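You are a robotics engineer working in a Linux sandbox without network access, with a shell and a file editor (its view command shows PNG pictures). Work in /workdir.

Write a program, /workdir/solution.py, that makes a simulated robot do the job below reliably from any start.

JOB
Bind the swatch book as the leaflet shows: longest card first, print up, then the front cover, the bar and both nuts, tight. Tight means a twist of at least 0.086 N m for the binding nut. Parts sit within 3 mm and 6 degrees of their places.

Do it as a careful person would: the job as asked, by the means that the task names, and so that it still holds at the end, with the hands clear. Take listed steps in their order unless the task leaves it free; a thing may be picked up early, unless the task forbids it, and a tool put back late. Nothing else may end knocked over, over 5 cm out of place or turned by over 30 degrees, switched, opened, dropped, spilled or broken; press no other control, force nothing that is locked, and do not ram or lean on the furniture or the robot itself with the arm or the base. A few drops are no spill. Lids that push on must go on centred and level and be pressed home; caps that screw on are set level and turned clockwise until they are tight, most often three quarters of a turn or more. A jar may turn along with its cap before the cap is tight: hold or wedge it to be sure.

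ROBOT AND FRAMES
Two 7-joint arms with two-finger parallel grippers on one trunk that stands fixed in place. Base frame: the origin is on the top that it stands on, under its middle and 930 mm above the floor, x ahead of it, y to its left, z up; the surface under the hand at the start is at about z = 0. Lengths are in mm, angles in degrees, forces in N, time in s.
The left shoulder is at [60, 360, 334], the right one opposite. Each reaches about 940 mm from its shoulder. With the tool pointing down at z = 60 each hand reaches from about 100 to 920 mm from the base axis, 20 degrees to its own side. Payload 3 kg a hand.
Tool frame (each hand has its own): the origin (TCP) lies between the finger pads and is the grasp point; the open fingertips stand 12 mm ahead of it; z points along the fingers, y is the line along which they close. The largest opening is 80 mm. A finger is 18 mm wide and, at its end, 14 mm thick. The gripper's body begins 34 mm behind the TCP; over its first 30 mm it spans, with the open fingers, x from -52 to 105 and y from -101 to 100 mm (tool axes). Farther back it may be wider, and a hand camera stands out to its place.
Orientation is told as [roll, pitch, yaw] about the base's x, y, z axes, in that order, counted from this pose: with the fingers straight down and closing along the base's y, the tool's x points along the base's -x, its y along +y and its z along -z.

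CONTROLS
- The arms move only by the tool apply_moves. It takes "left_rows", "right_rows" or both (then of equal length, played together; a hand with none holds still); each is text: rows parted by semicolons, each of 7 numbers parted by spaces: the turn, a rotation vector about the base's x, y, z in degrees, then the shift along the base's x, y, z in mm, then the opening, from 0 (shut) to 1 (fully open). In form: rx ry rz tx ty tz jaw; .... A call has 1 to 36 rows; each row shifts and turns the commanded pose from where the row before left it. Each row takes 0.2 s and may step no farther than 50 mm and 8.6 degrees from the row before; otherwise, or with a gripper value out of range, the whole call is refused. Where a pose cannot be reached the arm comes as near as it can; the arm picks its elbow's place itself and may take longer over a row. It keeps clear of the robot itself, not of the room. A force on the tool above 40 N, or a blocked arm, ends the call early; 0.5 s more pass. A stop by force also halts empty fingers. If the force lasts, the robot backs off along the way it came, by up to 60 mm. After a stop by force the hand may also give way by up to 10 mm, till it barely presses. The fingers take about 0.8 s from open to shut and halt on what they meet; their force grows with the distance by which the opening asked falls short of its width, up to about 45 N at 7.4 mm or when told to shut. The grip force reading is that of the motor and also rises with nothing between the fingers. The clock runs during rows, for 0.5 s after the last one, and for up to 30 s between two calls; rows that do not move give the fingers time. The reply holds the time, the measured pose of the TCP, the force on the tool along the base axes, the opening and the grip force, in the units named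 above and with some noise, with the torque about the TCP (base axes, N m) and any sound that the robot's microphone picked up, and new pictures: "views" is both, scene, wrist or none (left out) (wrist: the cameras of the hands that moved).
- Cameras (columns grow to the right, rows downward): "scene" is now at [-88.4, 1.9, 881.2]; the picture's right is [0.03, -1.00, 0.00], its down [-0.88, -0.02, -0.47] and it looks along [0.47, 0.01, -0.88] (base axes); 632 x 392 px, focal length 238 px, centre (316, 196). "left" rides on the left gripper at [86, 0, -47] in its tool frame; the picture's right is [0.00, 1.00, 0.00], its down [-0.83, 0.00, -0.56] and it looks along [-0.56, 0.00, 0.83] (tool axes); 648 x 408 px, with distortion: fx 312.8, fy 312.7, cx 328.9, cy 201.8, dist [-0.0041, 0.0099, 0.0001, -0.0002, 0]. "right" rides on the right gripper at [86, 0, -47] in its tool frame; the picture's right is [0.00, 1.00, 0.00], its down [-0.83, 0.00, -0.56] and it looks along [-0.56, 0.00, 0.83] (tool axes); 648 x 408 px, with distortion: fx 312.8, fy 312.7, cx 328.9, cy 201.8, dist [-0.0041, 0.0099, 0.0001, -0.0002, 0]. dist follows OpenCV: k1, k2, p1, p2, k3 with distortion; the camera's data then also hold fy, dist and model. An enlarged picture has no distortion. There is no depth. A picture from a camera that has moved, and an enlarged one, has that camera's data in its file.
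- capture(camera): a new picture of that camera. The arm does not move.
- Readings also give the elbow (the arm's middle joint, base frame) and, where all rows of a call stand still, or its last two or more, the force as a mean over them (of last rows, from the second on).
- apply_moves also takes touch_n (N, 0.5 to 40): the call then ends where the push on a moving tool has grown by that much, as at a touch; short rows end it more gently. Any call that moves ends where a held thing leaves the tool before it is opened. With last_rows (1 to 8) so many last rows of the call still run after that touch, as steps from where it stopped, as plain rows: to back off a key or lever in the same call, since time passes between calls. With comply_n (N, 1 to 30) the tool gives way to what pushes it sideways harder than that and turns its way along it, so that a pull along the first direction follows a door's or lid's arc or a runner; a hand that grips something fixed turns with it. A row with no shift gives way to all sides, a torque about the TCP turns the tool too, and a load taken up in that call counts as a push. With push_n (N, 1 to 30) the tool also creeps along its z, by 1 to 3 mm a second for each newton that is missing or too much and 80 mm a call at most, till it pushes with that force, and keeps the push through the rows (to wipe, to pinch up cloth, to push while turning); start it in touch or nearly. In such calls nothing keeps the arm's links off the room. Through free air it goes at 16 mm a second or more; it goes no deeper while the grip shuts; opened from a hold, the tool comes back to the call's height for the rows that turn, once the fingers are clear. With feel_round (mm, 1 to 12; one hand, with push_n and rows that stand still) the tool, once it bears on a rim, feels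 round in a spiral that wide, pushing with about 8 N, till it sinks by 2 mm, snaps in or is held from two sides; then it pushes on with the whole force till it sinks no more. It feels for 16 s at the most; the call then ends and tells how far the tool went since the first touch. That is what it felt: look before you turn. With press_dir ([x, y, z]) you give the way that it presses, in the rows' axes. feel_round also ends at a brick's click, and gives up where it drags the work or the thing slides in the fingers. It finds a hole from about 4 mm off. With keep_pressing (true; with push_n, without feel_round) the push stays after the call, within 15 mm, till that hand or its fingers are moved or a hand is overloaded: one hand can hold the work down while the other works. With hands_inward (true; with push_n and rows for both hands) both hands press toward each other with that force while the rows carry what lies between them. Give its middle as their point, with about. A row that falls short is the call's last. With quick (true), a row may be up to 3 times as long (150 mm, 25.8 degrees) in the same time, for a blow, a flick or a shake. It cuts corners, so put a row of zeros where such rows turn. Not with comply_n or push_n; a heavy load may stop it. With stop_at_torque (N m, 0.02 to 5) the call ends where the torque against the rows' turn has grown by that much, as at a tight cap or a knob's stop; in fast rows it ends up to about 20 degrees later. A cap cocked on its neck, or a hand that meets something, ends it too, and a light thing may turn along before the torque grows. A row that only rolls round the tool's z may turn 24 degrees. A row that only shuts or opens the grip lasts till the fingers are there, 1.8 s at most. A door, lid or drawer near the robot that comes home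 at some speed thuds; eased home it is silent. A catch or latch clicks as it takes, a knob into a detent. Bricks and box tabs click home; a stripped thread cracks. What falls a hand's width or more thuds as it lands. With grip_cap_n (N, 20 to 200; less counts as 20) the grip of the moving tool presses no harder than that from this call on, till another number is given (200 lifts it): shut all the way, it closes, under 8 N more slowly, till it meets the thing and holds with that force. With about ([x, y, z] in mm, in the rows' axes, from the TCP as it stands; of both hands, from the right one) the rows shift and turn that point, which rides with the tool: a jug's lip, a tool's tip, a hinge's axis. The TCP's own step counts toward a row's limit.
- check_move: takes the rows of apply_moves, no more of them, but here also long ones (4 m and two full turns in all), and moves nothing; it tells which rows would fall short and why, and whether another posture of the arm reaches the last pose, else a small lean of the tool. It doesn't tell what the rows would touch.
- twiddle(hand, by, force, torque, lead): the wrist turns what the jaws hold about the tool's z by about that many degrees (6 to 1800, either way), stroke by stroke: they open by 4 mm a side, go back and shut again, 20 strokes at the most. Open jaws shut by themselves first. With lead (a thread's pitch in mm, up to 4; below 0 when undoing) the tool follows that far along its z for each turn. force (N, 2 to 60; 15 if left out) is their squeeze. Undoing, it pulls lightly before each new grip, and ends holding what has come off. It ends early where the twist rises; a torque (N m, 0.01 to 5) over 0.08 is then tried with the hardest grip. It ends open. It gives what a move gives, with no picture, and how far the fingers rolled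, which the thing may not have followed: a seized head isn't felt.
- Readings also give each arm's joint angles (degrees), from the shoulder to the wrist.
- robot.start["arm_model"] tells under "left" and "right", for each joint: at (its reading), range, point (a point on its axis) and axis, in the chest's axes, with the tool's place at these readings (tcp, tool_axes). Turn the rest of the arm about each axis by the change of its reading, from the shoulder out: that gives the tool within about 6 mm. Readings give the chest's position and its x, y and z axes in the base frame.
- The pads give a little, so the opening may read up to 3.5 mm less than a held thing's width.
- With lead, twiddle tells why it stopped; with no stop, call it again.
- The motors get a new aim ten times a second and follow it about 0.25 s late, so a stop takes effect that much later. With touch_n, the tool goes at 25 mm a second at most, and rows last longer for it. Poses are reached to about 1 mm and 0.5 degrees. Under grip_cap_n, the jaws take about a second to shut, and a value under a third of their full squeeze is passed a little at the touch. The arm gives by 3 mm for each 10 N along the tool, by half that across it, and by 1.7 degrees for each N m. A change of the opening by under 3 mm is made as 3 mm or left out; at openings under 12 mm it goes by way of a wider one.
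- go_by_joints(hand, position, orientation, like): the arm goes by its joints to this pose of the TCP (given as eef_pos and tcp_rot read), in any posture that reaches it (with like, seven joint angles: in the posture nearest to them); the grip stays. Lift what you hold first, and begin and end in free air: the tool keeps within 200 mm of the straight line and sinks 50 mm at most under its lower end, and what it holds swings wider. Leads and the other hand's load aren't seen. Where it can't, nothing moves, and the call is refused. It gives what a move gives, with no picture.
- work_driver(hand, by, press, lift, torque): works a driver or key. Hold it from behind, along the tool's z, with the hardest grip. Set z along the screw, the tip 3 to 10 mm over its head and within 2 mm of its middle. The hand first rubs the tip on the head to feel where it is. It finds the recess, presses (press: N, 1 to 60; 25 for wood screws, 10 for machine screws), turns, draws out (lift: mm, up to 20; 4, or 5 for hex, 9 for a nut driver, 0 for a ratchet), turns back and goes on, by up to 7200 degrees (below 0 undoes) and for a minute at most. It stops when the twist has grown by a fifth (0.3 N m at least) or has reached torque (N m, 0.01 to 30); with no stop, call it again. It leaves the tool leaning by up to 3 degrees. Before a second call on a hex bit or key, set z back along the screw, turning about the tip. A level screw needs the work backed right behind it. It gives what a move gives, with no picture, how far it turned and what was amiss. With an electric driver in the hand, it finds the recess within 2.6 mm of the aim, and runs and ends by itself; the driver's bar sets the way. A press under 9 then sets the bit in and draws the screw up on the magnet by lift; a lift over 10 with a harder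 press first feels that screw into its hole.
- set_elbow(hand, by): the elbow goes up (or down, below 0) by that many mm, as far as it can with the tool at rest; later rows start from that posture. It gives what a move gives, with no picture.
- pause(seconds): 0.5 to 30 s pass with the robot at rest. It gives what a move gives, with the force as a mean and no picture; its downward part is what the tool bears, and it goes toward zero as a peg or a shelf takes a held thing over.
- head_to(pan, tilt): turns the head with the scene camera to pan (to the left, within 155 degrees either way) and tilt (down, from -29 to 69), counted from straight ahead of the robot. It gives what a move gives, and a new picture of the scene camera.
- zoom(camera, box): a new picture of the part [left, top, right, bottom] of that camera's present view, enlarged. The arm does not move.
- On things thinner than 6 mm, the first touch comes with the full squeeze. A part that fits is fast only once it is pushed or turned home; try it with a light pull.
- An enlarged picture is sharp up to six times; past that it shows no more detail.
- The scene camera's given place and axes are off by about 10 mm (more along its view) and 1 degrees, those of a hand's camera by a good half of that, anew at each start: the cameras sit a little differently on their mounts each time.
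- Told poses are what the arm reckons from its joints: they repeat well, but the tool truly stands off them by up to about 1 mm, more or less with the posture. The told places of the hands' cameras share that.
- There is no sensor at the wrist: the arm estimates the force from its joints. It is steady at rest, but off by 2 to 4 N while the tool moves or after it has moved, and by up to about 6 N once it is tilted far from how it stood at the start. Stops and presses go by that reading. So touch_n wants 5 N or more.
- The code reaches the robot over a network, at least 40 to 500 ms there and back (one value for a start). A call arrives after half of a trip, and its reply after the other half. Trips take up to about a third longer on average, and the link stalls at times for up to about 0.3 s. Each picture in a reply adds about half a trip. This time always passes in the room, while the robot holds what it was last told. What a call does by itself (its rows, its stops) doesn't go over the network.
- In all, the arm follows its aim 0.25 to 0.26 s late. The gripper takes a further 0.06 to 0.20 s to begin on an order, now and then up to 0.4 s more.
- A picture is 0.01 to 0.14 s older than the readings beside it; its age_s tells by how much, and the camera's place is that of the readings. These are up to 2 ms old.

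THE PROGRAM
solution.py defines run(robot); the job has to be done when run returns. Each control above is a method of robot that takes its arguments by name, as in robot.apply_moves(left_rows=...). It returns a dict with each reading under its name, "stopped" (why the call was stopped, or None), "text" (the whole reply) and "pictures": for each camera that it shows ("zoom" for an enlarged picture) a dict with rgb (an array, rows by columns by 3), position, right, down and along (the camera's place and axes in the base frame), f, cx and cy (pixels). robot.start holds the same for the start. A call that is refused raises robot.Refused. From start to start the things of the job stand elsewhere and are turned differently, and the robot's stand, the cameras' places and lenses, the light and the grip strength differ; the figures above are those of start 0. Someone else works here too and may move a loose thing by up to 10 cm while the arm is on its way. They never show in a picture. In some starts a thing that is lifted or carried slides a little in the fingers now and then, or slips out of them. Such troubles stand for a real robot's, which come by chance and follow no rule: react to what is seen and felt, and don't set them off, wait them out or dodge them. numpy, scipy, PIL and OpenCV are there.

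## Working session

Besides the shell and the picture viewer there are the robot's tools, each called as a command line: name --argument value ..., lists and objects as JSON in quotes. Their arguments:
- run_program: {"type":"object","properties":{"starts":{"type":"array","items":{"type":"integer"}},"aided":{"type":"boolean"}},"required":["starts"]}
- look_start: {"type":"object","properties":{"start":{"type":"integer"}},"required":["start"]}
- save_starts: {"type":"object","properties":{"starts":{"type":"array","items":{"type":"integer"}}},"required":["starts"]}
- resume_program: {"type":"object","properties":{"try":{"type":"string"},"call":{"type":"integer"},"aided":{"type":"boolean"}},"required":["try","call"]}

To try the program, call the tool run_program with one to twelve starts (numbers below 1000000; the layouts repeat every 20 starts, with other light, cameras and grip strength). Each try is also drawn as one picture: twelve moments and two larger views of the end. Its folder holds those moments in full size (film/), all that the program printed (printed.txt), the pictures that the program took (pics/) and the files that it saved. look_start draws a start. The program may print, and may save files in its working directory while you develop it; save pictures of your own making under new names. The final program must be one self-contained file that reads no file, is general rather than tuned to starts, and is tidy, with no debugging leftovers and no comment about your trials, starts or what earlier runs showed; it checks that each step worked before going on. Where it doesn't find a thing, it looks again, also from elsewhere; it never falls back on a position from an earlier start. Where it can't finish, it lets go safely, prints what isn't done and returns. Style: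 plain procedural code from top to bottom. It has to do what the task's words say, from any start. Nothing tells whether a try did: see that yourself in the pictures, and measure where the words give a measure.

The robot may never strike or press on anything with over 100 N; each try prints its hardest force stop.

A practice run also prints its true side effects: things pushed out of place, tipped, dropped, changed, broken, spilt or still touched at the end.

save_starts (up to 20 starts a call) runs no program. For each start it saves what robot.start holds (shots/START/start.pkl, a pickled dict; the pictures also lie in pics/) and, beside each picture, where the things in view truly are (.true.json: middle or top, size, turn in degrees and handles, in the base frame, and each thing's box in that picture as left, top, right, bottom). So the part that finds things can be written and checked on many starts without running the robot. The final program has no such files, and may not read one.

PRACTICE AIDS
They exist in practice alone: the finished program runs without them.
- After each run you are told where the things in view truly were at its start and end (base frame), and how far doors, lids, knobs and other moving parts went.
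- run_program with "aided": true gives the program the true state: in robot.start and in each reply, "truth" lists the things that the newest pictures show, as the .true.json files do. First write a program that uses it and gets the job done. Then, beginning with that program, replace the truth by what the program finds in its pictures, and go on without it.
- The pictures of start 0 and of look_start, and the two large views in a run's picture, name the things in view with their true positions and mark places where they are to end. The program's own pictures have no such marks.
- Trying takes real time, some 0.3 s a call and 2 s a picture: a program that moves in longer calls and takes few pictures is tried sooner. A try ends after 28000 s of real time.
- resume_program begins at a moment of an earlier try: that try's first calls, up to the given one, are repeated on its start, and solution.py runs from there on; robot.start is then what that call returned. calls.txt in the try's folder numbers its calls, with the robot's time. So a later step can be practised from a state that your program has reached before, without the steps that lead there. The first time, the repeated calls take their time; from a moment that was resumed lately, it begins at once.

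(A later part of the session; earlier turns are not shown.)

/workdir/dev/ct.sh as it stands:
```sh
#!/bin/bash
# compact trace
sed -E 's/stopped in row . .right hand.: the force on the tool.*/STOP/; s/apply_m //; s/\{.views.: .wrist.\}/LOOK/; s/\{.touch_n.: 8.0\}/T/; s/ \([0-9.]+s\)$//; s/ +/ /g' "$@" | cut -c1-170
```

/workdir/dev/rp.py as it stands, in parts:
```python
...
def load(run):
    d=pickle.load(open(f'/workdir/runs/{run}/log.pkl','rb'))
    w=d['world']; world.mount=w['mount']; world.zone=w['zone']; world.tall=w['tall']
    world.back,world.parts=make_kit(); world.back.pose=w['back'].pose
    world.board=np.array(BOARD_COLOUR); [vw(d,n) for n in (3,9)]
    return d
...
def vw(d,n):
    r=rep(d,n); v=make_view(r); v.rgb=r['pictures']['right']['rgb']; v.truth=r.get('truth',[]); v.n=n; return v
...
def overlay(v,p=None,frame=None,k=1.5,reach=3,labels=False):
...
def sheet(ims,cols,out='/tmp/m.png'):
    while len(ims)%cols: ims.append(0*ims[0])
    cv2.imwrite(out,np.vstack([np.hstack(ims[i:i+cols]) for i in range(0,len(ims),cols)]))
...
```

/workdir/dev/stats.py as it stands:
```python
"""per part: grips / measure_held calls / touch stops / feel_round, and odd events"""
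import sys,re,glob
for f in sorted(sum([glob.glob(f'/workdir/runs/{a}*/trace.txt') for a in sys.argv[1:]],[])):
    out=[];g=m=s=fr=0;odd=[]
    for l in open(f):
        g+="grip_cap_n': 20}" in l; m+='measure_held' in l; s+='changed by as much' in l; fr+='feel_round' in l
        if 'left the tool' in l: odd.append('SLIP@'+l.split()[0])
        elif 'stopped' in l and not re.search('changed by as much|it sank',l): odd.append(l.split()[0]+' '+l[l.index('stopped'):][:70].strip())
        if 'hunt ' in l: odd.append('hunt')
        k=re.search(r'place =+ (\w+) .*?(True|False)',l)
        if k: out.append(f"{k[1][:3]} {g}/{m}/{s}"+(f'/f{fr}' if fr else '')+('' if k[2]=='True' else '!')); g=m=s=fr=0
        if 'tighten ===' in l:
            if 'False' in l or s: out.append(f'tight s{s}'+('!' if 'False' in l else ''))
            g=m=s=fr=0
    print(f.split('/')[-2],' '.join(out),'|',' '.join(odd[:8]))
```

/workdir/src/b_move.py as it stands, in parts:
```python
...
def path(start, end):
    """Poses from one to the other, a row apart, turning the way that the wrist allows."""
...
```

run_program --starts '[118,109,111,103,108,113]' --aided true

```text
start 118: the program ran to its end; ended at 747 s after 252 calls; force stops 0; side effects: none; picture: runs/022_start118/film.png
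truly, at the start (base frame, mm): back cover middle [325.0, 105.0, 34.0], turned -90.0 degrees; red sample card middle [435.0, -7.0, 21.0], turned -90.0 degrees; blue sample card middle [310.0, 295.0, 21.0], turned -90.0 degrees; green sample card middle [305.0, -85.0, 21.0], turned -90.0 degrees; white sample card middle [450.0, 217.0, 21.0], turned -90.0 degrees; purple sample card middle [295.0, 217.0, 21.0], turned -90.0 degrees; orange sample card middle [460.0, -85.0, 21.0], turned -90.0 degrees; yellow sample card middle [465.0, 295.0, 21.0], turned -90.0 degrees; front cover middle [280.0, -7.0, 21.0], turned -90.0 degrees; binding bar middle [450.0, 105.0, 15.0], turned 0.0 degrees; binding nut middle [505.0, 133.0, 17.0], turned -90.0 degrees; printed sheet middle [555.0, 609.0, 113.0], its own corners [[751.0, 416.0, 113.0], [658.0, 864.0, 113.0], [359.0, 802.0, 113.0], [452.0, 354.0, 113.0]], 100% lying open; printed sheet middle [555.0, 612.0, 114.0], its own corners [[749.0, 418.0, 114.0], [660.0, 866.0, 114.0], [361.0, 807.0, 114.0], [450.0, 359.0, 114.0]], 100% lying open; printed sheet middle [555.0, 616.0, 115.0], its own corners [[750.0, 422.0, 115.0], [659.0, 870.0, 114.0], [360.0, 810.0, 114.0], [451.0, 362.0, 114.0]], 100% lying open; printed sheet bundle middle [556.0, 609.0, 102.0], turned 101.0 degrees; printed sheet middle [555.0, 619.0, 115.0], its own corners [[748.0, 424.0, 115.0], [661.0, 872.0, 115.0], [362.0, 814.0, 115.0], [449.0, 365.0, 115.0]], 100% lying open
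truly, at the end (base frame, mm): back cover middle [325.0, 105.0, 34.0], turned -90.0 degrees; red sample card middle [330.0, 105.0, 16.0], turned -89.0 degrees; blue sample card middle [334.0, 104.0, 19.0], turned -89.0 degrees; green sample card middle [340.0, 105.0, 22.0], turned -89.0 degrees; white sample card middle [344.0, 105.0, 25.0], turned -90.0 degrees; purple sample card middle [350.0, 105.0, 28.0], turned -90.0 degrees; orange sample card middle [354.0, 105.0, 31.0], turned -90.0 degrees; yellow sample card middle [359.0, 105.0, 34.0], turned -90.0 degrees; front cover middle [364.0, 105.0, 37.0], turned -90.0 degrees; binding bar middle [372.0, 105.0, 43.0], turned 91.0 degrees; binding nut middle [348.0, 105.0, 53.0], turned -110.0 degrees; binding nut middle [396.0, 105.0, 53.0], turned -110.0 degrees; beige work board middle [375.0, 105.0, 10.0], turned -90.0 degrees; printed sheet middle [555.0, 609.0, 113.0], its own corners [[751.0, 416.0, 113.0], [658.0, 864.0, 113.0], [359.0, 802.0, 113.0], [452.0, 354.0, 113.0]], 100% lying open; printed sheet middle [555.0, 612.0, 114.0], its own corners [[749.0, 418.0, 114.0], [660.0, 866.0, 114.0], [361.0, 807.0, 114.0], [450.0, 359.0, 114.0]], 100% lying open; printed sheet middle [555.0, 616.0, 115.0], its own corners [[750.0, 422.0, 115.0], [659.0, 870.0, 114.0], [360.0, 810.0, 114.0], [451.0, 362.0, 114.0]], 100% lying open
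The book is bound and both nuts are tight.
calls 252 time 747.2

start 109: the program ran to its end; ended at 986 s after 351 calls; force stops 0; side effects: none; picture: runs/022_start109/film.png
truly, at the start (base frame, mm): back cover middle [275.0, 55.0, 34.0], turned -90.0 degrees; red sample card middle [385.0, -57.0, 21.0], turned -90.0 degrees; blue sample card middle [260.0, 245.0, 21.0], turned -90.0 degrees; green sample card middle [255.0, -135.0, 21.0], turned -90.0 degrees; white sample card middle [400.0, 167.0, 21.0], turned -90.0 degrees; purple sample card middle [245.0, 167.0, 21.0], turned -90.0 degrees; orange sample card middle [410.0, -135.0, 21.0], turned -90.0 degrees; yellow sample card middle [415.0, 245.0, 21.0], turned -90.0 degrees; front cover middle [230.0, -57.0, 21.0], turned -90.0 degrees; binding bar middle [400.0, 55.0, 15.0], turned 0.0 degrees; printed sheet middle [505.0, 559.0, 113.0], its own corners [[701.0, 366.0, 113.0], [608.0, 814.0, 113.0], [309.0, 752.0, 113.0], [402.0, 304.0, 113.0]], 100% lying open; printed sheet middle [505.0, 562.0, 114.0], its own corners [[699.0, 368.0, 114.0], [610.0, 816.0, 114.0], [311.0, 757.0, 114.0], [400.0, 309.0, 114.0]], 100% lying open; printed sheet middle [505.0, 566.0, 115.0], its own corners [[700.0, 372.0, 115.0], [609.0, 820.0, 114.0], [310.0, 760.0, 114.0], [401.0, 312.0, 114.0]], 100% lying open; printed sheet middle [505.0, 569.0, 115.0], its own corners [[698.0, 374.0, 115.0], [611.0, 822.0, 115.0], [312.0, 764.0, 115.0], [399.0, 315.0, 115.0]], 100% lying open; printed sheet bundle middle [506.0, 559.0, 102.0], turned 101.0 degrees; printed sheet middle [505.0, 572.0, 116.0], its own corners [[699.0, 378.0, 116.0], [610.0, 826.0, 116.0], [311.0, 767.0, 116.0],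 [400.0, 319.0, 116.0]], 100% lying open
truly, at the end (base frame, mm): back cover middle [275.0, 55.0, 34.0], turned -90.0 degrees; red sample card middle [280.0, 54.0, 16.0], turned -90.0 degrees; blue sample card middle [285.0, 55.0, 19.0], turned -91.0 degrees; green sample card middle [290.0, 55.0, 22.0], turned -91.0 degrees; white sample card middle [295.0, 54.0, 25.0], turned -90.0 degrees; purple sample card middle [299.0, 55.0, 28.0], turned -90.0 degrees; orange sample card middle [305.0, 54.0, 31.0], turned -90.0 degrees; yellow sample card middle [310.0, 54.0, 34.0], turned -90.0 degrees; front cover middle [315.0, 54.0, 37.0], turned -90.0 degrees; binding bar middle [322.0, 54.0, 43.0], turned 90.0 degrees; binding nut middle [298.0, 55.0, 53.0], turned -116.0 degrees; binding nut middle [346.0, 55.0, 53.0], turned -92.0 degrees; beige work board middle [325.0, 55.0, 10.0], turned -90.0 degrees; printed sheet middle [505.0, 589.0, 118.0], its own corners [[700.0, 395.0, 118.0], [609.0, 843.0, 118.0], [310.0, 782.0, 118.0], [401.0, 334.0, 118.0]], 100% lying open; printed sheet middle [505.0, 585.0, 118.0], its own corners [[698.0, 390.0, 118.0], [611.0, 839.0, 118.0], [312.0, 781.0, 118.0], [399.0, 332.0, 118.0]], 100% lying open; printed sheet middle [505.0, 582.0, 117.0], its own corners [[700.0, 388.0, 117.0], [609.0, 836.0, 117.0], [310.0, 776.0, 117.0], [401.0, 328.0, 117.0]], 100% lying open
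The book is bound and both nuts are tight.
calls 351 time 986.0

start 111: the program ran to its end; ended at 862 s after 275 calls; force stops 0; side effects: none; picture: runs/022_start111/film.png
truly, at the start (base frame, mm): back cover middle [325.0, -95.0, 34.0], turned -90.0 degrees; red sample card middle [435.0, -207.0, 21.0], turned -90.0 degrees; blue sample card middle [310.0, 95.0, 21.0], turned -90.0 degrees; green sample card middle [305.0, -285.0, 21.0], turned -90.0 degrees; white sample card middle [450.0, 17.0, 21.0], turned -90.0 degrees; purple sample card middle [295.0, 17.0, 21.0], turned -90.0 degrees; orange sample card middle [460.0, -285.0, 21.0], turned -90.0 degrees; yellow sample card middle [465.0, 95.0, 21.0], turned -90.0 degrees; front cover middle [280.0, -207.0, 21.0], turned -90.0 degrees; binding bar middle [450.0, -95.0, 15.0], turned 0.0 degrees; binding nut middle [495.0, -80.0, 17.0], turned -157.0 degrees; binding nut middle [491.0, -125.0, 17.0], turned -15.0 degrees; sponge middle [510.0, -410.0, 16.0]; outsize tag pack middle [390.0, -400.0, 18.0], turned 174.0 degrees; swatch book leaflet middle [676.0, -87.0, 133.0], turned -91.0 degrees; printed sheet middle [555.0, 409.0, 113.0], its own corners [[751.0, 216.0, 113.0], [658.0, 664.0, 113.0], [359.0, 602.0, 113.0], [452.0, 155.0, 113.0]], 100% lying open
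truly, at the end (base frame, mm): back cover middle [325.0, -96.0, 34.0], turned -90.0 degrees; red sample card middle [330.0, -95.0, 16.0], turned -90.0 degrees; blue sample card middle [335.0, -95.0, 19.0], turned -90.0 degrees; green sample card middle [340.0, -95.0, 22.0], turned -90.0 degrees; white sample card middle [345.0, -95.0, 25.0], turned -89.0 degrees; purple sample card middle [350.0, -95.0, 28.0], turned -89.0 degrees; orange sample card middle [355.0, -95.0, 31.0], turned -90.0 degrees; yellow sample card middle [360.0, -95.0, 34.0], turned -90.0 degrees; front cover middle [365.0, -95.0, 37.0], turned -90.0 degrees; binding bar middle [372.0, -95.0, 43.0], turned 91.0 degrees; binding nut middle [348.0, -95.0, 53.0], turned 173.0 degrees; binding nut middle [396.0, -95.0, 53.0], turned -37.0 degrees; beige work board middle [375.0, -96.0, 10.0], turned -90.0 degrees; printed sheet middle [555.0, 439.0, 118.0], its own corners [[750.0, 245.0, 118.0], [659.0, 693.0, 118.0], [360.0, 632.0, 118.0], [451.0, 185.0, 118.0]], 100% lying open; printed sheet middle [555.0, 436.0, 118.0], its own corners [[748.0, 241.0, 118.0], [661.0, 689.0, 118.0], [361.0, 631.0, 118.0], [449.0, 182.0, 118.0]], 100% lying open; printed sheet middle [555.0, 432.0, 117.0], its own corners [[750.0, 238.0, 117.0], [659.0, 686.0, 117.0], [360.0, 626.0, 117.0], [451.0, 178.0, 117.0]], 100% lying open
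The book is bound and both nuts are tight.
calls 275 time 862.1

start 103: the program ran to its end; ended at 810 s after 365 calls; force stops 0; side effects: none; picture: runs/022_start103/film.png
truly, at the start (base frame, mm): back cover middle [325.0, 5.0, 34.0], turned -90.0 degrees; red sample card middle [435.0, -107.0, 21.0], turned -90.0 degrees; blue sample card middle [310.0, 195.0, 21.0], turned -90.0 degrees; green sample card middle [305.0, -185.0, 21.0], turned -90.0 degrees; white sample card middle [450.0, 117.0, 21.0], turned -90.0 degrees; purple sample card middle [295.0, 117.0, 21.0], turned -90.0 degrees; orange sample card middle [460.0, -185.0, 21.0], turned -90.0 degrees; yellow sample card middle [465.0, 195.0, 21.0], turned -90.0 degrees; front cover middle [280.0, -107.0, 21.0], turned -90.0 degrees; binding bar middle [450.0, 5.0, 15.0], turned 0.0 degrees; binding nut middle [505.0, 33.0, 17.0], turned -90.0 degrees; binding nut middle [505.0, -23.0, 17.0], turned -90.0 degrees; printed sheet middle [555.0, 509.0, 113.0], its own corners [[750.0, 316.0, 113.0], [658.0, 764.0, 113.0], [359.0, 702.0, 113.0], [452.0, 255.0, 113.0]], 100% lying open; printed sheet middle [555.0, 513.0, 114.0], its own corners [[749.0, 318.0, 114.0], [660.0, 766.0, 114.0], [361.0, 707.0, 114.0], [450.0, 259.0, 114.0]], 100% lying open; printed sheet middle [555.0, 516.0, 115.0], its own corners [[750.0, 322.0, 115.0], [659.0, 770.0, 114.0], [360.0, 710.0, 114.0], [451.0, 262.0, 114.0]], 100% lying open; printed sheet middle [555.0, 519.0, 115.0], its own corners [[748.0, 324.0, 115.0], [661.0, 773.0, 115.0], [361.0, 714.0, 115.0], [449.0, 266.0, 115.0]], 100% lying open
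truly, at the end (base frame, mm): back cover middle [325.0, 5.0, 34.0], turned -90.0 degrees; red sample card middle [330.0, 4.0, 16.0], turned -90.0 degrees; blue sample card middle [335.0, 5.0, 19.0], turned -90.0 degrees; green sample card middle [340.0, 5.0, 22.0], turned -90.0 degrees; white sample card middle [345.0, 4.0, 25.0], turned -89.0 degrees; purple sample card middle [350.0, 4.0, 28.0], turned -90.0 degrees; orange sample card middle [355.0, 4.0, 31.0], turned -90.0 degrees; yellow sample card middle [360.0, 4.0, 34.0], turned -90.0 degrees; front cover middle [365.0, 5.0, 37.0], turned -91.0 degrees; binding bar middle [372.0, 4.0, 43.0], turned 90.0 degrees; binding nut middle [396.0, 5.0, 53.0], turned -102.0 degrees; rubber stamp middle [280.0, -290.0, 39.0], turned -90.0 degrees; outsize tag pack middle [390.0, -300.0, 18.0], turned 174.0 degrees; printed sheet middle [555.0, 539.0, 118.0], its own corners [[750.0, 345.0, 118.0], [659.0, 793.0, 118.0], [360.0, 732.0, 118.0], [451.0, 285.0, 118.0]], 100% lying open; printed sheet middle [555.0, 536.0, 118.0], its own corners [[748.0, 341.0, 118.0], [661.0, 789.0, 118.0], [361.0, 731.0, 118.0], [449.0, 282.0, 118.0]], 100% lying open; gram scale middle [360.0, -450.0, 9.0], turned -90.0 degrees
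truly, parts that move: gram scale tare button slides from 0 (shut) to 2 (open) mm: -0 at the start, -0 to -0 on the way, -0 at the end
Not done: outer nut, inner nut
calls 365 time 809.7

start 108: the program ran to its end; ended at 833 s after 271 calls; force stops 0; side effects: none; picture: runs/022_start108/film.png
truly, at the start (base frame, mm): back cover middle [325.0, 5.0, 34.0], turned -90.0 degrees; red sample card middle [435.0, -107.0, 21.0], turned -90.0 degrees; blue sample card middle [310.0, 195.0, 21.0], turned -90.0 degrees; green sample card middle [305.0, -185.0, 21.0], turned -90.0 degrees; white sample card middle [450.0, 117.0, 21.0], turned -90.0 degrees; purple sample card middle [295.0, 117.0, 21.0], turned -90.0 degrees; orange sample card middle [460.0, -185.0, 21.0], turned -90.0 degrees; yellow sample card middle [465.0, 195.0, 21.0], turned -90.0 degrees; front cover middle [280.0, -107.0, 21.0], turned -90.0 degrees; binding bar middle [450.0, 5.0, 15.0], turned 0.0 degrees; binding nut middle [505.0, 33.0, 17.0], turned -90.0 degrees; binding nut middle [493.0, -42.0, 17.0], turned -105.0 degrees; sponge middle [510.0, -310.0, 16.0]; outsize tag pack middle [390.0, -300.0, 18.0], turned 174.0 degrees; job card middle [670.0, -320.0, 0.0], its own corners [[708.0, -384.0, 0.0], [708.0, -256.0, 0.0], [632.0, -256.0, 0.0], [632.0, -384.0, 0.0]], 100% lying open; swatch book leaflet middle [670.0, 0.0, 133.0], turned -90.0 degrees
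truly, at the end (base frame, mm): back cover middle [325.0, 3.0, 34.0], turned -90.0 degrees; red sample card middle [330.0, 3.0, 16.0], turned -90.0 degrees; blue sample card middle [335.0, 2.0, 19.0], turned -89.0 degrees; green sample card middle [340.0, 3.0, 22.0], turned -90.0 degrees; white sample card middle [345.0, 3.0, 25.0], turned -90.0 degrees; purple sample card middle [350.0, 3.0, 28.0], turned -90.0 degrees; orange sample card middle [355.0, 3.0, 31.0], turned -90.0 degrees; yellow sample card middle [360.0, 3.0, 34.0], turned -90.0 degrees; front cover middle [365.0, 3.0, 37.0], turned -90.0 degrees; binding bar middle [372.0, 3.0, 43.0], turned 90.0 degrees; binding nut middle [348.0, 3.0, 53.0], turned -114.0 degrees; binding nut middle [396.0, 3.0, 53.0], turned -124.0 degrees; beige work board middle [375.0, 3.0, 10.0], turned -90.0 degrees; printed sheet middle [555.0, 539.0, 118.0], its own corners [[750.0, 345.0, 118.0], [659.0, 793.0, 118.0], [360.0, 732.0, 118.0], [451.0, 284.0, 118.0]], 100% lying open; printed sheet middle [555.0, 535.0, 118.0], its own corners [[748.0, 340.0, 118.0], [661.0, 789.0, 118.0], [362.0, 731.0, 118.0], [449.0, 282.0, 118.0]], 100% lying open; printed sheet middle [555.0, 532.0, 117.0], its own corners [[750.0, 338.0, 117.0], [659.0, 786.0, 117.0], [360.0, 726.0, 117.0], [451.0, 278.0, 117.0]], 100% lying open
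The book is bound and both nuts are tight.
calls 271 time 833.2

start 113: the program ran to its end; ended at 747 s after 252 calls; force stops 0; side effects: none; picture: runs/022_start113/film.png
truly, at the start (base frame, mm): back cover middle [325.0, 5.0, 34.0], turned -90.0 degrees; red sample card middle [435.0, -107.0, 21.0], turned -90.0 degrees; blue sample card middle [310.0, 195.0, 21.0], turned -90.0 degrees; green sample card middle [305.0, -185.0, 21.0], turned -90.0 degrees; white sample card middle [450.0, 117.0, 21.0], turned -90.0 degrees; purple sample card middle [295.0, 117.0, 21.0], turned -90.0 degrees; orange sample card middle [460.0, -185.0, 21.0], turned -90.0 degrees; yellow sample card middle [465.0, 195.0, 21.0], turned -90.0 degrees; front cover middle [280.0, -107.0, 21.0], turned -90.0 degrees; binding bar middle [450.0, 5.0, 15.0], turned 0.0 degrees; binding nut middle [505.0, 33.0, 17.0], turned -90.0 degrees; binding nut middle [494.0, -35.0, 17.0], turned 170.0 degrees; printed sheet middle [555.0, 509.0, 113.0], its own corners [[750.0, 316.0, 113.0], [658.0, 764.0, 113.0], [359.0, 702.0, 113.0], [452.0, 255.0, 113.0]], 100% lying open; printed sheet middle [555.0, 513.0, 114.0], its own corners [[749.0, 318.0, 114.0], [660.0, 766.0, 114.0], [361.0, 707.0, 114.0], [450.0, 259.0, 114.0]], 100% lying open; printed sheet bundle middle [555.0, 509.0, 102.0], turned 102.0 degrees; printed sheet middle [555.0, 516.0, 115.0], its own corners [[750.0, 322.0, 115.0], [659.0, 770.0, 114.0], [360.0, 710.0, 114.0], [451.0, 262.0, 114.0]], 100% lying open
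truly, at the end (base frame, mm): back cover middle [325.0, 5.0, 34.0], turned -90.0 degrees; red sample card middle [330.0, 5.0, 16.0], turned -90.0 degrees; blue sample card middle [335.0, 5.0, 19.0], turned -89.0 degrees; green sample card middle [340.0, 5.0, 22.0], turned -90.0 degrees; white sample card middle [345.0, 6.0, 25.0], turned -90.0 degrees; purple sample card middle [350.0, 5.0, 28.0], turned -90.0 degrees; orange sample card middle [355.0, 6.0, 31.0], turned -90.0 degrees; yellow sample card middle [360.0, 5.0, 34.0], turned -90.0 degrees; front cover middle [365.0, 6.0, 37.0], turned -90.0 degrees; binding bar middle [371.0, 5.0, 43.0], turned 90.0 degrees; binding nut middle [348.0, 5.0, 53.0], turned -87.0 degrees; binding nut middle [396.0, 6.0, 53.0], turned 156.0 degrees; beige work board middle [375.0, 5.0, 10.0], turned -90.0 degrees; printed sheet middle [555.0, 539.0, 118.0], its own corners [[750.0, 345.0, 118.0], [659.0, 793.0, 118.0], [360.0, 732.0, 118.0], [451.0, 285.0, 118.0]], 100% lying open; printed sheet middle [555.0, 536.0, 118.0], its own corners [[748.0, 341.0, 118.0], [661.0, 789.0, 118.0], [361.0, 731.0, 118.0], [449.0, 282.0, 118.0]], 100% lying open; printed sheet middle [555.0, 532.0, 117.0], its own corners [[750.0, 338.0, 117.0], [659.0, 786.0, 117.0], [360.0, 726.0, 117.0], [451.0, 278.0, 117.0]], 100% lying open
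The book is bound and both nuts are tight.
calls 252 time 747.2
```

```bash
cd /workdir && python3 dev/stats.py 022 && grep -n "place =====" runs/022_start103/trace.txt | cut -c1-120 && awk '/place =+ bar/{f=1} f' runs/022_start103/trace.txt | dev/ct.sh | head -90
```

```text
022_start103 red 1/7/2 blu 1/3/0 gre 1/7/0 whi 1/3/1 pur 1/3/0 ora 1/3/0 yel 2/4/1 fro 1/3/1 bar 1/3/1 out 1/2/0 inn 0/0/0! | hunt hunt hunt hunt hunt hunt hunt hunt
022_start108 red 1/3/2/f1 blu 1/3/2/f1 gre 1/6/0 whi 1/7/2/f1 pur 1/3/2/f1 ora 1/3/1 yel 2/4/0 fro 1/3/1 bar 1/3/0 out 1/2/0 inn 1/2/0 | hunt
022_start109 red 1/3/0 blu 1/3/1 gre 1/4/0 whi 2/4/1 pur 1/3/0 ora 1/7/0 yel 2/4/0 fro 1/3/0 bar 7/14/3/f1 out 1/2/0 inn 1/2/0 | SLIP@#81 hunt hunt SLIP@#189 hunt hunt hunt SLIP@#227
022_start111 red 1/3/1 blu 1/3/0 gre 1/3/0 whi 2/5/2/f1 pur 1/3/1 ora 1/3/0 yel 2/5/1 fro 1/3/0 bar 1/3/1 out 1/2/0 inn 1/5/1 | SLIP@#79 hunt hunt
022_start113 red 1/3/0 blu 1/3/0 gre 1/3/0 whi 1/3/1 pur 1/3/0 ora 1/3/0 yel 2/4/1 fro 1/3/0 bar 1/3/0 out 1/2/0 inn 1/2/1 | hunt hunt
022_start118 red 1/3/0 blu 1/3/2/f1 gre 1/3/0 whi 1/3/0 pur 1/3/2/f1 ora 1/3/0 yel 2/4/1 fro 1/3/0 bar 1/3/0 out 1/2/0 inn 1/2/0 | hunt
69:    place =========== red card True book [371.9   4.6  15. ] [0. 0. 0.] (6.9s)
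94:    place =========== blue card True book [372.2   4.6  15. ] [0. 0. 0.] (2.2s)
132:    place =========== green card True book [372.2   4.5  15. ] [0. 0. 0.] (6.6s)
158:    place =========== white card True book [372.4   4.5  15. ] [0. 0. 0.] (2.5s)
183:    place =========== purple card True book [372.4   4.5  15. ] [0. 0. 0.] (2.6s)
208:    place =========== orange card True book [372.4   4.5  15. ] [0. 0. 0.] (2.5s)
253:    place =========== yellow card True book [372.4   4.6  15. ] [0. 0. 0.] (4.8s)
279:    place =========== front cover True book [372.4   4.6  15. ] [0. 0. 0.] (4.0s)
305:    place =========== bar True book [372.4   4.6  15. ] [0. 0. 0.] (0.8s)
328:    place =========== outer nut True book [372.4   4.6  15. ] [0. 0. 0.] (0.9s)
568:    place =========== inner nut False book [372.4   4.6  15. ] [0. 0. 0.] (15.0s)
 place =========== bar True book [372.4 4.6 15. ] [0. 0. 0.]
 choose_grip [0. 0. 2.5] [ 0. -0. 0.] cost 0.00
#199 380.6 14 [503.6, 40.7, 89.9] [-0.2, 0.0, 0.0] F [-1.0, -2.6, -0.5] w 31.9 
#200 381.6 1 LOOK [503.6, 40.7, 89.6] [-0.2, 0.0, 0.0] F [-0.9, -2.5, -0.4] w 31.9 
 track outer nut [505.4 33. 22.9] [ 0. -0. -0.] T[505.0, 33.0, 17.0] -90.0 0 T[505.0, -23.0, 17.0] -90.0 0
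 choose_grip [0. 0. 2.5] [ 0. -0. 0.] cost 0.00
#201 383.1 1 [504.6, 33.3, 89.5] [-0.2, 0.0, 0.0] F [-0.5, -2.1, -1.2] w 31.9 
#202 386.4 2 T [505.9, 33.2, 25.5] [0.2, 0.1, 0.1] F [-0.8, -3.3, -0.8] w 31.9 
#203 387.5 1 LOOK [505.9, 33.2, 25.6] [0.2, 0.1, 0.1] F [-0.8, -3.4, -0.6] w 31.9 
 track outer nut [505.5 32.9 22.8] [ 0. -0. -0.] T[505.0, 33.0, 17.0] -90.0 0 T[505.0, -23.0, 17.0] -90.0 0
#204 389.3 1 {'grip_cap_n': 20} [505.8, 33.2, 25.6] [0.2, 0.1, 0.1] F [-0.7, -3.1, -0.4] w 19.2 
#205 392.5 2 T [505.6, 32.8, 82.1] [0.1, 0.1, 0.1] F [0.4, -0.5, -1.0] w 19.2 
#206 394.0 3 [397.5, 4.5, 83.2] [0.2, 0.0, 0.0] F [1.1, -0.7, -0.3] w 19.2 
#207 395.0 1 LOOK [397.7, 4.8, 83.1] [0.2, 0.1, 0.1] F [1.0, -0.8, -0.4] w 19.2 
 measure_held [0.6 0.2 2.6] [0.2 0.1 0.1]
#208 396.7 1 T [396.6, 4.8, 67.0] [0.2, 0.1, 0.1] F [0.5, -1.9, 0.9] w 19.2 
#209 397.7 1 LOOK [396.6, 4.8, 67.2] [0.2, 0.1, 0.1] F [0.3, -2.0, 1.1] w 19.2 
 measure_held [0.6 0.1 2.5] [0.2 0.1 0.1]
#210 399.2 1 [396.6, 4.8, 67.1] [0.2, 0.1, 0.1] F [0.3, -1.8, 1.1] w 32.4 
 choose_grip [0. 0. 2.5] [ 0. -0. 0.] cost 0.00
#211 400.9 4 [396.7, 4.6, 130.7] [0.3, 0.0, 0.0] F [1.3, -1.4, 0.1] w 32.4 
#212 401.9 1 LOOK [396.7, 4.7, 130.7] [0.3, 0.0, 0.0] F [1.1, -1.3, 0.3] w 32.4 
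 track outer nut [395.2 4.5 64.7] [0. 0. 0.] T[396.0, 5.0, 58.0] -90.0 0 T[505.0, -23.0, 17.0] -90.0 0
 place =========== outer nut True book [372.4 4.6 15. ] [0. 0. 0.]
#213 403.2 1 [396.8, 4.8, 131.7] [-0.2, -0.1, 0.0] F [1.4, -1.2, -0.3] w 32.4 
#214 404.2 1 LOOK [396.8, 4.6, 131.6] [-0.2, -0.1, 0.0] F [1.1, -1.3, -0.3] w 32.4 
#215 407.9 2 {'touch_n': 8.0, 'grip_cap_n': 200} [395.3, 4.8, 65.2] [-0.2, -0.1, 0.0] F [-0.1, -3.4, 0.8] w 32.4 
#216 470.6 twiddle {'by': 1800, 'force': 40, 'torque': 0.16, 'lead': 0.8} [396.7, 4.9, 63.3] [-0.6, 0.1, -91.1] F [-0.6, -1.9, -1.2] w 31.3 ['fingers rolled: 990.0']
#217 474.6 15 [395.9, 4.9, 129.9] [0.2, -0.1, 0.4] F [0.5, -2.6, -0.4] w 31.3 
#218 475.6 1 LOOK [395.9, 4.9, 129.9] [0.2, -0.1, 0.1] F [0.4, -3.1, 0.0] w 31.3 
#219 479.3 2 {'touch_n': 8.0, 'grip_cap_n': 200} [396.6, 4.7, 64.2] [0.3, -0.1, 0.1] F [0.0, -1.5, -0.3] w 31.3 
#220 541.8 twiddle {'by': 1800, 'force': 40, 'torque': 0.16, 'lead': 0.8} [396.4, 4.9, 61.4] [-0.1, -0.3, -90.5] F [1.6, -1.5, -0.6] w 31.3 ['fingers rolled: 990.0']
#221 545.7 15 [396.7, 5.1, 127.6] [0.0, 0.1, -0.1] F [1.6, -1.0, -0.5] w 31.3 
#222 546.7 1 LOOK [396.4, 5.1, 127.7] [0.0, 0.0, -0.1] F [1.4, -1.2, -0.4] w 31.3 
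#223 550.4 2 {'touch_n': 8.0, 'grip_cap_n': 200} [396.3, 4.1, 61.6] [0.0, 0.1, -0.1] F [0.4, -1.7, -2.1] w 31.3 
#224 576.5 twiddle {'by': 1800, 'force': 40, 'torque': 0.16, 'lead': 0.8} [396.3, 4.5, 60.1] [0.1, 0.1, 31.2] F [1.0, -2.1, -1.8] w 30.8 the twist at the wrist rose to th
#225 578.8 7 [396.7, 4.2, 125.8] [0.2, 0.0, -0.3] F [0.2, -2.1, -1.9] w 30.8 
#226 579.9 1 LOOK [396.5, 4.3, 125.7] [0.2, 0.0, 0.0] F [-0.1, -2.1, -2.2] w 30.8 
 tighten =========== outer nut True [396.5 4.3 58.8] [-0. 0. 0.] T[396.0, 5.0, 53.0] -102.0 0 T[505.0, -23.0, 17.0] -90.0 0
 choose_grip [0. 0. 2.5] [ 0. -0. 0.] cost 14.87
#227 585.1 10 [297.1, -253.1, 125.3] [-0.3, 0.1, -0.1] F [0.7, -1.2, -2.0] w 30.8 
#228 586.1 1 LOOK [297.0, -252.8, 125.3] [-0.3, 0.2, -0.1] F [0.7, -1.0, -2.1] w 30.8 
 track inner nut None T[396.0, 5.0, 53.0] -102.0 0 T[505.0, -23.0, 17.0] -90.0 0
#229 588.0 4 [287.7, -274.4, 150.7] [0.3, 13.6, 0.3] F [-0.1, 0.3, -1.0] w 30.8 
#230 589.0 1 LOOK [287.9, -274.1, 150.6] [0.2, 13.5, 0.2] F [-0.2, 0.4, -1.3] w 30.8 
 hunt inner nut [ 273.6 -305.6 42. ] [-0. 0. -0.] T[396.0, 5.0, 53.0] -102.0 0 T[505.0, -23.0, 17.0] -90.0 0
 choose_grip [0. 0. 2.5] [ 0. -0. 90.] cost 14.15
#231 591.7 15 [282.3, -287.0, 150.2] [0.1, 7.6, 38.7] F [0.3, -0.3, -0.3] w 30.8 
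#232 592.7 1 LOOK [282.3, -287.0, 150.3] [0.1, 7.6, 38.5] F [0.1, 0.0, -0.4] w 30.8 
 track inner nut None T[396.0, 5.0, 53.0] -102.0 0
#233 594.8 5 [275.4, -302.3, 150.2] [0.0, 13.8, 6.7] F [0.9, -0.8, -1.8] w 30.8 
#234 595.8 1 LOOK [275.4, -302.3, 150.2] [0.0, 13.8, 6.8] F [0.7, -0.7, -1.7] w 30.8 
 hunt inner nut [ 280.8 -292.1 16.6] [-1.5 -3.9 0.1] T[396.0, 5.0, 53.0] -102.0 0
 choose_grip [0. 0. 2.5] [ -0. -0. -30.] cost 18.96
#235 597.6 9 [277.2, -299.9, 150.3] [0.1, 9.8, -1.5] F [1.0, -1.3, -1.4] w 30.8 
#236 598.6 1 LOOK [277.2, -299.7, 150.3] [0.1, 9.8, -1.4] F [1.1, -1.1, -1.3] w 30.8 
 track inner nut None T[396.0, 5.0, 53.0] -102.0 0 T[505.0, -23.0, 17.0] -90.0 0
#237 599.9 1 [278.0, -296.5, 150.2] [-0.1, 12.4, -0.4] F [0.8, -1.1, 0.0] w 30.8 
#238 600.9 1 LOOK [278.0, -296.6, 150.2] [-0.1, 12.3, -0.5] F [0.8, -1.1, -0.1] w 30.8 
 hunt inner nut [ 288.5 -310.9 7.6] [-13.4 3.2 -1. ] T[396.0, 5.0, 53.0] -102.0 0 T[505.0, -23.0, 17.0] -90.0 0
#239 605.2 15 [325.5, 12.8, 359.7] [-0.1, 15.1, -0.2] F [1.2, -1.8, -2.2] w 30.8 
#240 606.2 1 LOOK [325.8, 12.4, 359.8] [0.2, 15.0, -0.1] F [0.8, -2.0, -2.3] w 30.8 
 choose_grip [0. 0. 2.5] [ 0. -0. 0.] cost 15.73
#241 610.1 16 [282.5, -286.0, 225.2] [0.1, 0.1, 0.2] F [-0.6, -0.4, -1.1] w 30.8 
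#242 611.2 1 LOOK [282.5, -286.0, 225.2] [0.1, 0.1, 0.2] F [-0.5, -0.5, -1.2] w 30.8 
 track inner nut [ 277.2 -286.7 28.7] [ 5.9 -1.3 -0.1] T[396.0, 5.0, 53.0] -102.0 0 T[505.0, -23.0, 17.0] -90.0 0
 choose_grip [0. 0. 2.5] [ 0. -0. 0.] cost 16.26
#243 612.5 1 [282.5, -286.0, 225.2] [0.1, 0.1, 0.2] F [-0.4, -0.2, -1.2] w 30.8 
#244 613.6 5 T [282.5, -286.0, 225.2] [0.1, 0.1, 0.2] F [-0.5, -0.5, -0.8] w 30.8 
#245 614.6 5 T [282.5, -286.0, 225.2] [0.1, 0.1, 0.2] F [-0.4, -0.2, -0.9] w 30.8 
#246 615.6 1 LOOK [282.5, -286.0, 225.2] [0.1, 0.1, 0.2] F [-0.5, -0.4, -0.9] w 30.8 
 track inner nut None T[396.0, 5.0, 53.0] -102.0 0 T[505.0, -23.0, 17.0] -90.0 0
 choose_grip [0. 0. 2.5] [ -0. -0. -30.] cost 16.27
#247 617.0 9 [282.5, -286.0, 225.1] [0.1, 0.1, -0.3] F [-0.7, -0.6, -1.0] w 30.8 
#248 618.0 1 LOOK [282.5, -286.0, 225.1] [0.1, 0.1, -0.3] F [-0.9, -0.6, -1.0] w 30.8 
 track inner nut [ 278.7 -287.8 19.7] [ 2.2 -9.4 -0.6] T[396.0, 5.0, 53.0] -102.0 0 T[505.0, -23.0, 17.0] -90.0 0
 choose_grip [0. 0. 8.2] [ -0. -0. -30.] cost 19.69
#249 619.4 4 [282.5, -286.0, 225.1] [0.1, 0.1, -0.3] F [-0.6, -0.5, -1.0] w 30.8 
#250 620.4 5 T [282.5, -286.0, 225.1] [0.1, 0.1, -0.3] F [-0.6, -0.5, -1.0] w 30.8 
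#251 621.5 5 T [282.5, -286.0, 225.1] [0.1, 0.1, -0.3] F [-0.6, -0.6, -0.9] w 30.8 
#252 622.5 1 LOOK [282.5, -286.0, 225.1] [0.1, 0.1, -0.3] F [-0.7, -0.7, -1.1] w 30.8 
 track inner nut None T[396.0, 5.0, 53.0] -102.0 0 T[505.0, -23.0, 17.0] -90.0 0
 choose_grip [0. 0. 8.3] [ 0. -0. 60.] cost 19.72
#253 623.9 13 [282.5, -286.0, 225.1] [0.1, 0.1, -0.3] F [-0.7, -0.8, -1.3] w 30.8 
#254 624.9 1 LOOK [282.5, -286.0, 225.1] [0.1, 0.1, -0.3] F [-0.6, -0.7, -1.2] w 30.8 
 track inner nut [ 278.9 -288.5 19.7] [ 2.2 -9.4 -0.6] T[396.0, 5.0, 53.0] -102.0 0 T[505.0, -23.0, 17.0] -90.0 0
 choose_grip [0. 0. 8.4] [ 0. -0. 60.] cost 19.73
#255 626.4 8 [282.5, -286.0, 225.1] [0.1, 0.1, -0.3] F [-0.8, -0.6, -1.0] w 30.8 
#256 627.4 8 T [282.5, -286.0, 225.1] [0.1, 0.1, -0.3] F [-0.7, -0.7, -0.8] w 30.8 
#257 628.4 8 T [282.5, -286.0, 225.1] [0.1, 0.1, -0.3] F [-0.6, -0.5, -1.0] w 30.8 
```

```bash
cd /workdir && awk '/^#257 /{f=1} f' runs/022_start103/trace.txt | dev/ct.sh | grep -v "choose_grip" | cut -c1-120 | awk 'NR%4==0' | head -50; cat dev/rp.py; ls runs/022_start103 | head; ls runs/022_start103/pics | wc -l; grep -n "" runs/022_start103/calls.txt | sed -n '226,243p' | cut -c1-200
```

```text
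#259 632.5 24 [281.8, -285.8, 226.2] [-2.7, 3.3, 67.0] F [1.4, -1.2, -0.4] w 30.8 
#262 637.5 1 LOOK [278.7, -288.8, 226.0] [-0.3, 14.0, 6.7] F [-0.2, -1.5, 0.2] w 30.8 
 track inner nut [ 272. -309.6 46.1] [ 0.9 -3.7 -0. ] T[396.0, 5.0, 53.0] -102.0 0 T[505.0, -23.0, 17.0] -90.0 0
#268 646.0 1 LOOK [274.0, -302.0, 225.9] [-0.2, 4.8, 61.0] F [1.2, -1.5, -1.1] w 30.8 
 track inner nut [ 281.9 -311.8 28. ] [ 6.2 -13.1 -0.9] T[396.0, 5.0, 53.0] -102.0 0 T[505.0, -23.0, 17.0] -90.0 0
#274 654.1 1 LOOK [277.4, -306.4, 225.6] [5.9, 2.1, 12.2] F [0.0, -1.4, -0.6] w 30.8 
 track inner nut [ 280.5 -311.8 27.7] [ 6.2 -13.1 -0.9] T[396.0, 5.0, 53.0] -102.0 0 T[505.0, -23.0, 17.0] -90.0 0
#280 660.9 1 LOOK [277.4, -306.4, 225.6] [5.9, 2.1, 12.2] F [0.0, -1.5, -0.4] w 30.8 
 track inner nut None T[396.0, 5.0, 53.0] -102.0 0
#285 669.4 9 [280.3, -307.3, 191.6] [-20.3, 0.2, 0.0] F [1.9, -1.5, -0.2] w 30.8 
#288 672.9 8 T [281.7, -306.5, 189.0] [-19.2, 1.2, 3.0] F [1.7, -1.7, -0.1] w 30.8 
#291 676.3 14 [284.0, -304.9, 186.2] [-18.7, 1.7, 6.0] F [1.4, -0.1, -0.7] w 30.8 
#294 680.5 1 LOOK [269.8, -306.0, 150.3] [0.1, 15.3, 0.2] F [0.6, -0.7, -1.2] w 30.8 
 track inner nut None T[396.0, 5.0, 53.0] -102.0 0
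#299 690.5 15 [272.9, -305.8, 151.3] [0.2, 19.1, 79.0] F [1.0, -0.9, -1.2] w 30.8 
#302 696.3 1 LOOK [273.0, -307.3, 150.5] [-0.1, 15.6, 2.5] F [1.1, -2.0, -1.1] w 30.8 
#305 705.9 16 [282.1, -287.5, 227.2] [0.0, -0.1, 30.0] F [0.3, -1.1, -1.7] w 30.8 
#308 709.2 1 LOOK [282.5, -287.4, 226.9] [0.0, -0.1, 29.4] F [0.1, -0.9, -1.4] w 30.8 
 track inner nut [ 270.5 -314.4 56.6] [20. 0. 0.] T[396.0, 5.0, 53.0] -102.0 0
#314 716.5 1 LOOK [282.5, -287.4, 226.8] [0.0, -0.1, 29.9] F [-0.1, -0.9, -1.4] w 30.8 
 track inner nut [ 269.5 -313.9 61.8] [18.4 5. 1.7] T[396.0, 5.0, 53.0] -102.0 0
#320 723.5 1 LOOK [282.5, -287.5, 226.8] [0.0, -0.1, 29.9] F [0.1, -0.9, -1.4] w 30.8 
 track inner nut [ 269.1 -314.1 62. ] [15.7 2.5 1. ] T[396.0, 5.0, 53.0] -102.0 0
#326 730.5 1 LOOK [282.5, -287.4, 226.8] [0.0, -0.1, 29.9] F [0.1, -0.8, -1.6] w 30.8 
 track inner nut None T[396.0, 5.0, 53.0] -102.0 0
#331 738.4 7 [284.5, -310.9, 226.9] [0.1, 1.7, 0.8] F [-0.3, -1.1, -1.7] w 30.8 
#334 742.8 1 LOOK [285.8, -310.5, 150.0] [-0.1, 13.4, 0.3] F [0.3, -1.5, 0.8] w 30.8 
 track inner nut None T[396.0, 5.0, 53.0] -102.0 0 T[505.0, -23.0, 17.0] -90.0 0
#339 752.7 16 [326.2, 12.9, 360.6] [-0.2, 14.9, 0.1] F [0.0, -2.8, -0.3] w 30.8 
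 track inner nut None T[396.0, 5.0, 53.0] -102.0 0
#345 762.9 10 [281.6, -287.4, 227.3] [-0.1, 0.2, 29.7] F [-0.2, -1.9, -1.8] w 30.8 
#348 766.2 1 LOOK [281.6, -287.4, 227.3] [-0.1, 0.2, 29.7] F [0.1, -1.9, -2.0] w 30.8 
 track inner nut [ 269.8 -313.5 61. ] [14.9 1.7 0.5] T[396.0, 5.0, 53.0] -102.0 0
#354 773.5 1 LOOK [281.6, -287.4, 227.3] [-0.1, 0.2, 29.7] F [-0.2, -1.8, -2.0] w 30.8 
 track inner nut [ 270.1 -313.6 63.4] [ 3.3 13.2 2.9] T[396.0, 5.0, 53.0] -102.0 0
#360 783.9 1 LOOK [270.7, -314.2, 157.3] [13.4, 3.6, 63.0] F [0.3, -2.7, -1.1] w 30.8 
#362 786.6 1 LOOK [270.6, -314.8, 250.3] [13.4, 3.6, 63.0] F [-1.6, -1.2, -0.4] w 30.8 
END T[396.0, 5.0, 53.0] -102.0 0
"""offline helpers on logged tries"""
import sys,pickle,time,os,re
os.system("cd /workdir; cat src/a_head.py src/b_move.py > /tmp/sol.py"); sys.path.insert(0,"/tmp")
from sol import *
import sol
np.set_printoptions(precision=2,suppress=True,linewidth=200)
def load(run):
    d=pickle.load(open(f'/workdir/runs/{run}/log.pkl','rb'))
    w=d['world']; world.mount=w['mount']; world.zone=w['zone']; world.tall=w['tall']
    world.back,world.parts=make_kit(); world.back.pose=w['back'].pose
    world.board=np.array(BOARD_COLOUR); [vw(d,n) for n in (3,9)]
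    return d
def rep(d,n):
    r=dict(d['log'][n-1][2]); pic=dict(r['pictures']['right']); pic['rgb']=cv2.imdecode(pic['rgb'],1); r['pictures']={'right':pic}; return r
def vw(d,n):
    r=rep(d,n); v=make_view(r); v.rgb=r['pictures']['right']['rgb']; v.truth=r.get('truth',[]); v.n=n; return v
def part_named(n): return next(p for p in [world.back]+world.parts if p.name.startswith(n))
def true_pose(v,p,near=None):
    n=p.name.replace(' card',' sample card')
    ts=[t for t in v.truth if t['name']==n or (p.kind in('nut','bar') and p.kind in t['name'])]
    if not ts: return None
    t=ts[0] if near is None else min(ts,key=lambda t:norm(np.array(t['centre'][:2])-near[:2]))
    return pose(np.array(t['centre'])+(0,0,p.thick/2),(0,0,0 if p.kind=='nut' else t['yaw']+90))@inv(middle_of(p))
PAL=np.uint8([(170,160,140),(60,55,50),(110,90,80),(200,150,90),(150,110,0),(130,140,170),(0,0,0),(255,0,0),(0,60,255),(0,200,0),(255,255,255),(160,0,220),(255,130,0),(255,255,0)])
def overlay(v,p=None,frame=None,k=1.5,reach=3,labels=False):
    rgb=PAL[v.labels]*v.clear[...,None] if labels else v.rgb
    im=cv2.resize(np.ascontiguousarray(rgb[...,::-1]),None,fx=k,fy=k,interpolation=cv2.INTER_CUBIC)
    if frame is not None:
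        t=trace_edges(v,p,frame,reach)
        for q in project(v,carry(frame,t.points)): cv2.circle(im,tuple(np.round((q+.5)*k-.5).astype(int)),1,(255,255,0),-1)
        for q in t.pixels: cv2.circle(im,tuple(np.round((q+.5)*k-.5).astype(int)),1,(0,0,255),-1)
    cv2.putText(im,f'#{v.n}',(3,18),0,.6,(0,255,255),2)
    return im
def sheet(ims,cols,out='/tmp/m.png'):
    while len(ims)%cols: ims.append(0*ims[0])
    cv2.imwrite(out,np.vstack([np.hstack(ims[i:i+cols]) for i in range(0,len(ims),cols)]))
def gap(one, other):
    step = inv(one) @ other
    return norm(step[:3, 3]), norm(turn_of(step))
calls.txt
film
film.png
log.pkl
pics
printed.txt
solution.py
trace.txt
296
226:226 579.9 s apply_moves
227:227 585.1 s apply_moves
228:228 586.1 s apply_moves
229:229 588.0 s apply_moves
230:230 589.0 s apply_moves
231:231 591.7 s apply_moves
232:232 592.7 s apply_moves
233:233 594.8 s apply_moves
234:234 595.8 s apply_moves
235:235 597.6 s apply_moves
236:236 598.6 s apply_moves
237:237 599.9 s apply_moves
238:238 600.9 s apply_moves
239:239 605.2 s apply_moves
240:240 606.2 s apply_moves
241:241 610.1 s apply_moves
242:242 611.2 s apply_moves
243:243 612.5 s apply_moves
```

```bash
cd /workdir && export OMP_NUM_THREADS=1 && cat > /tmp/a.py <<'EOF'
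import sys; sys.path.insert(0,'/workdir/dev')
from rp import *
d=load('022_start103')
ims=[]
for n in (3,240,230):
    v=vw(d,n); ims+= [overlay(v,k=1.1), overlay(v,k=1.1,labels=True)]
sheet(ims,2)
EOF
python3 /tmp/a.py
```

```text
(no output)
```

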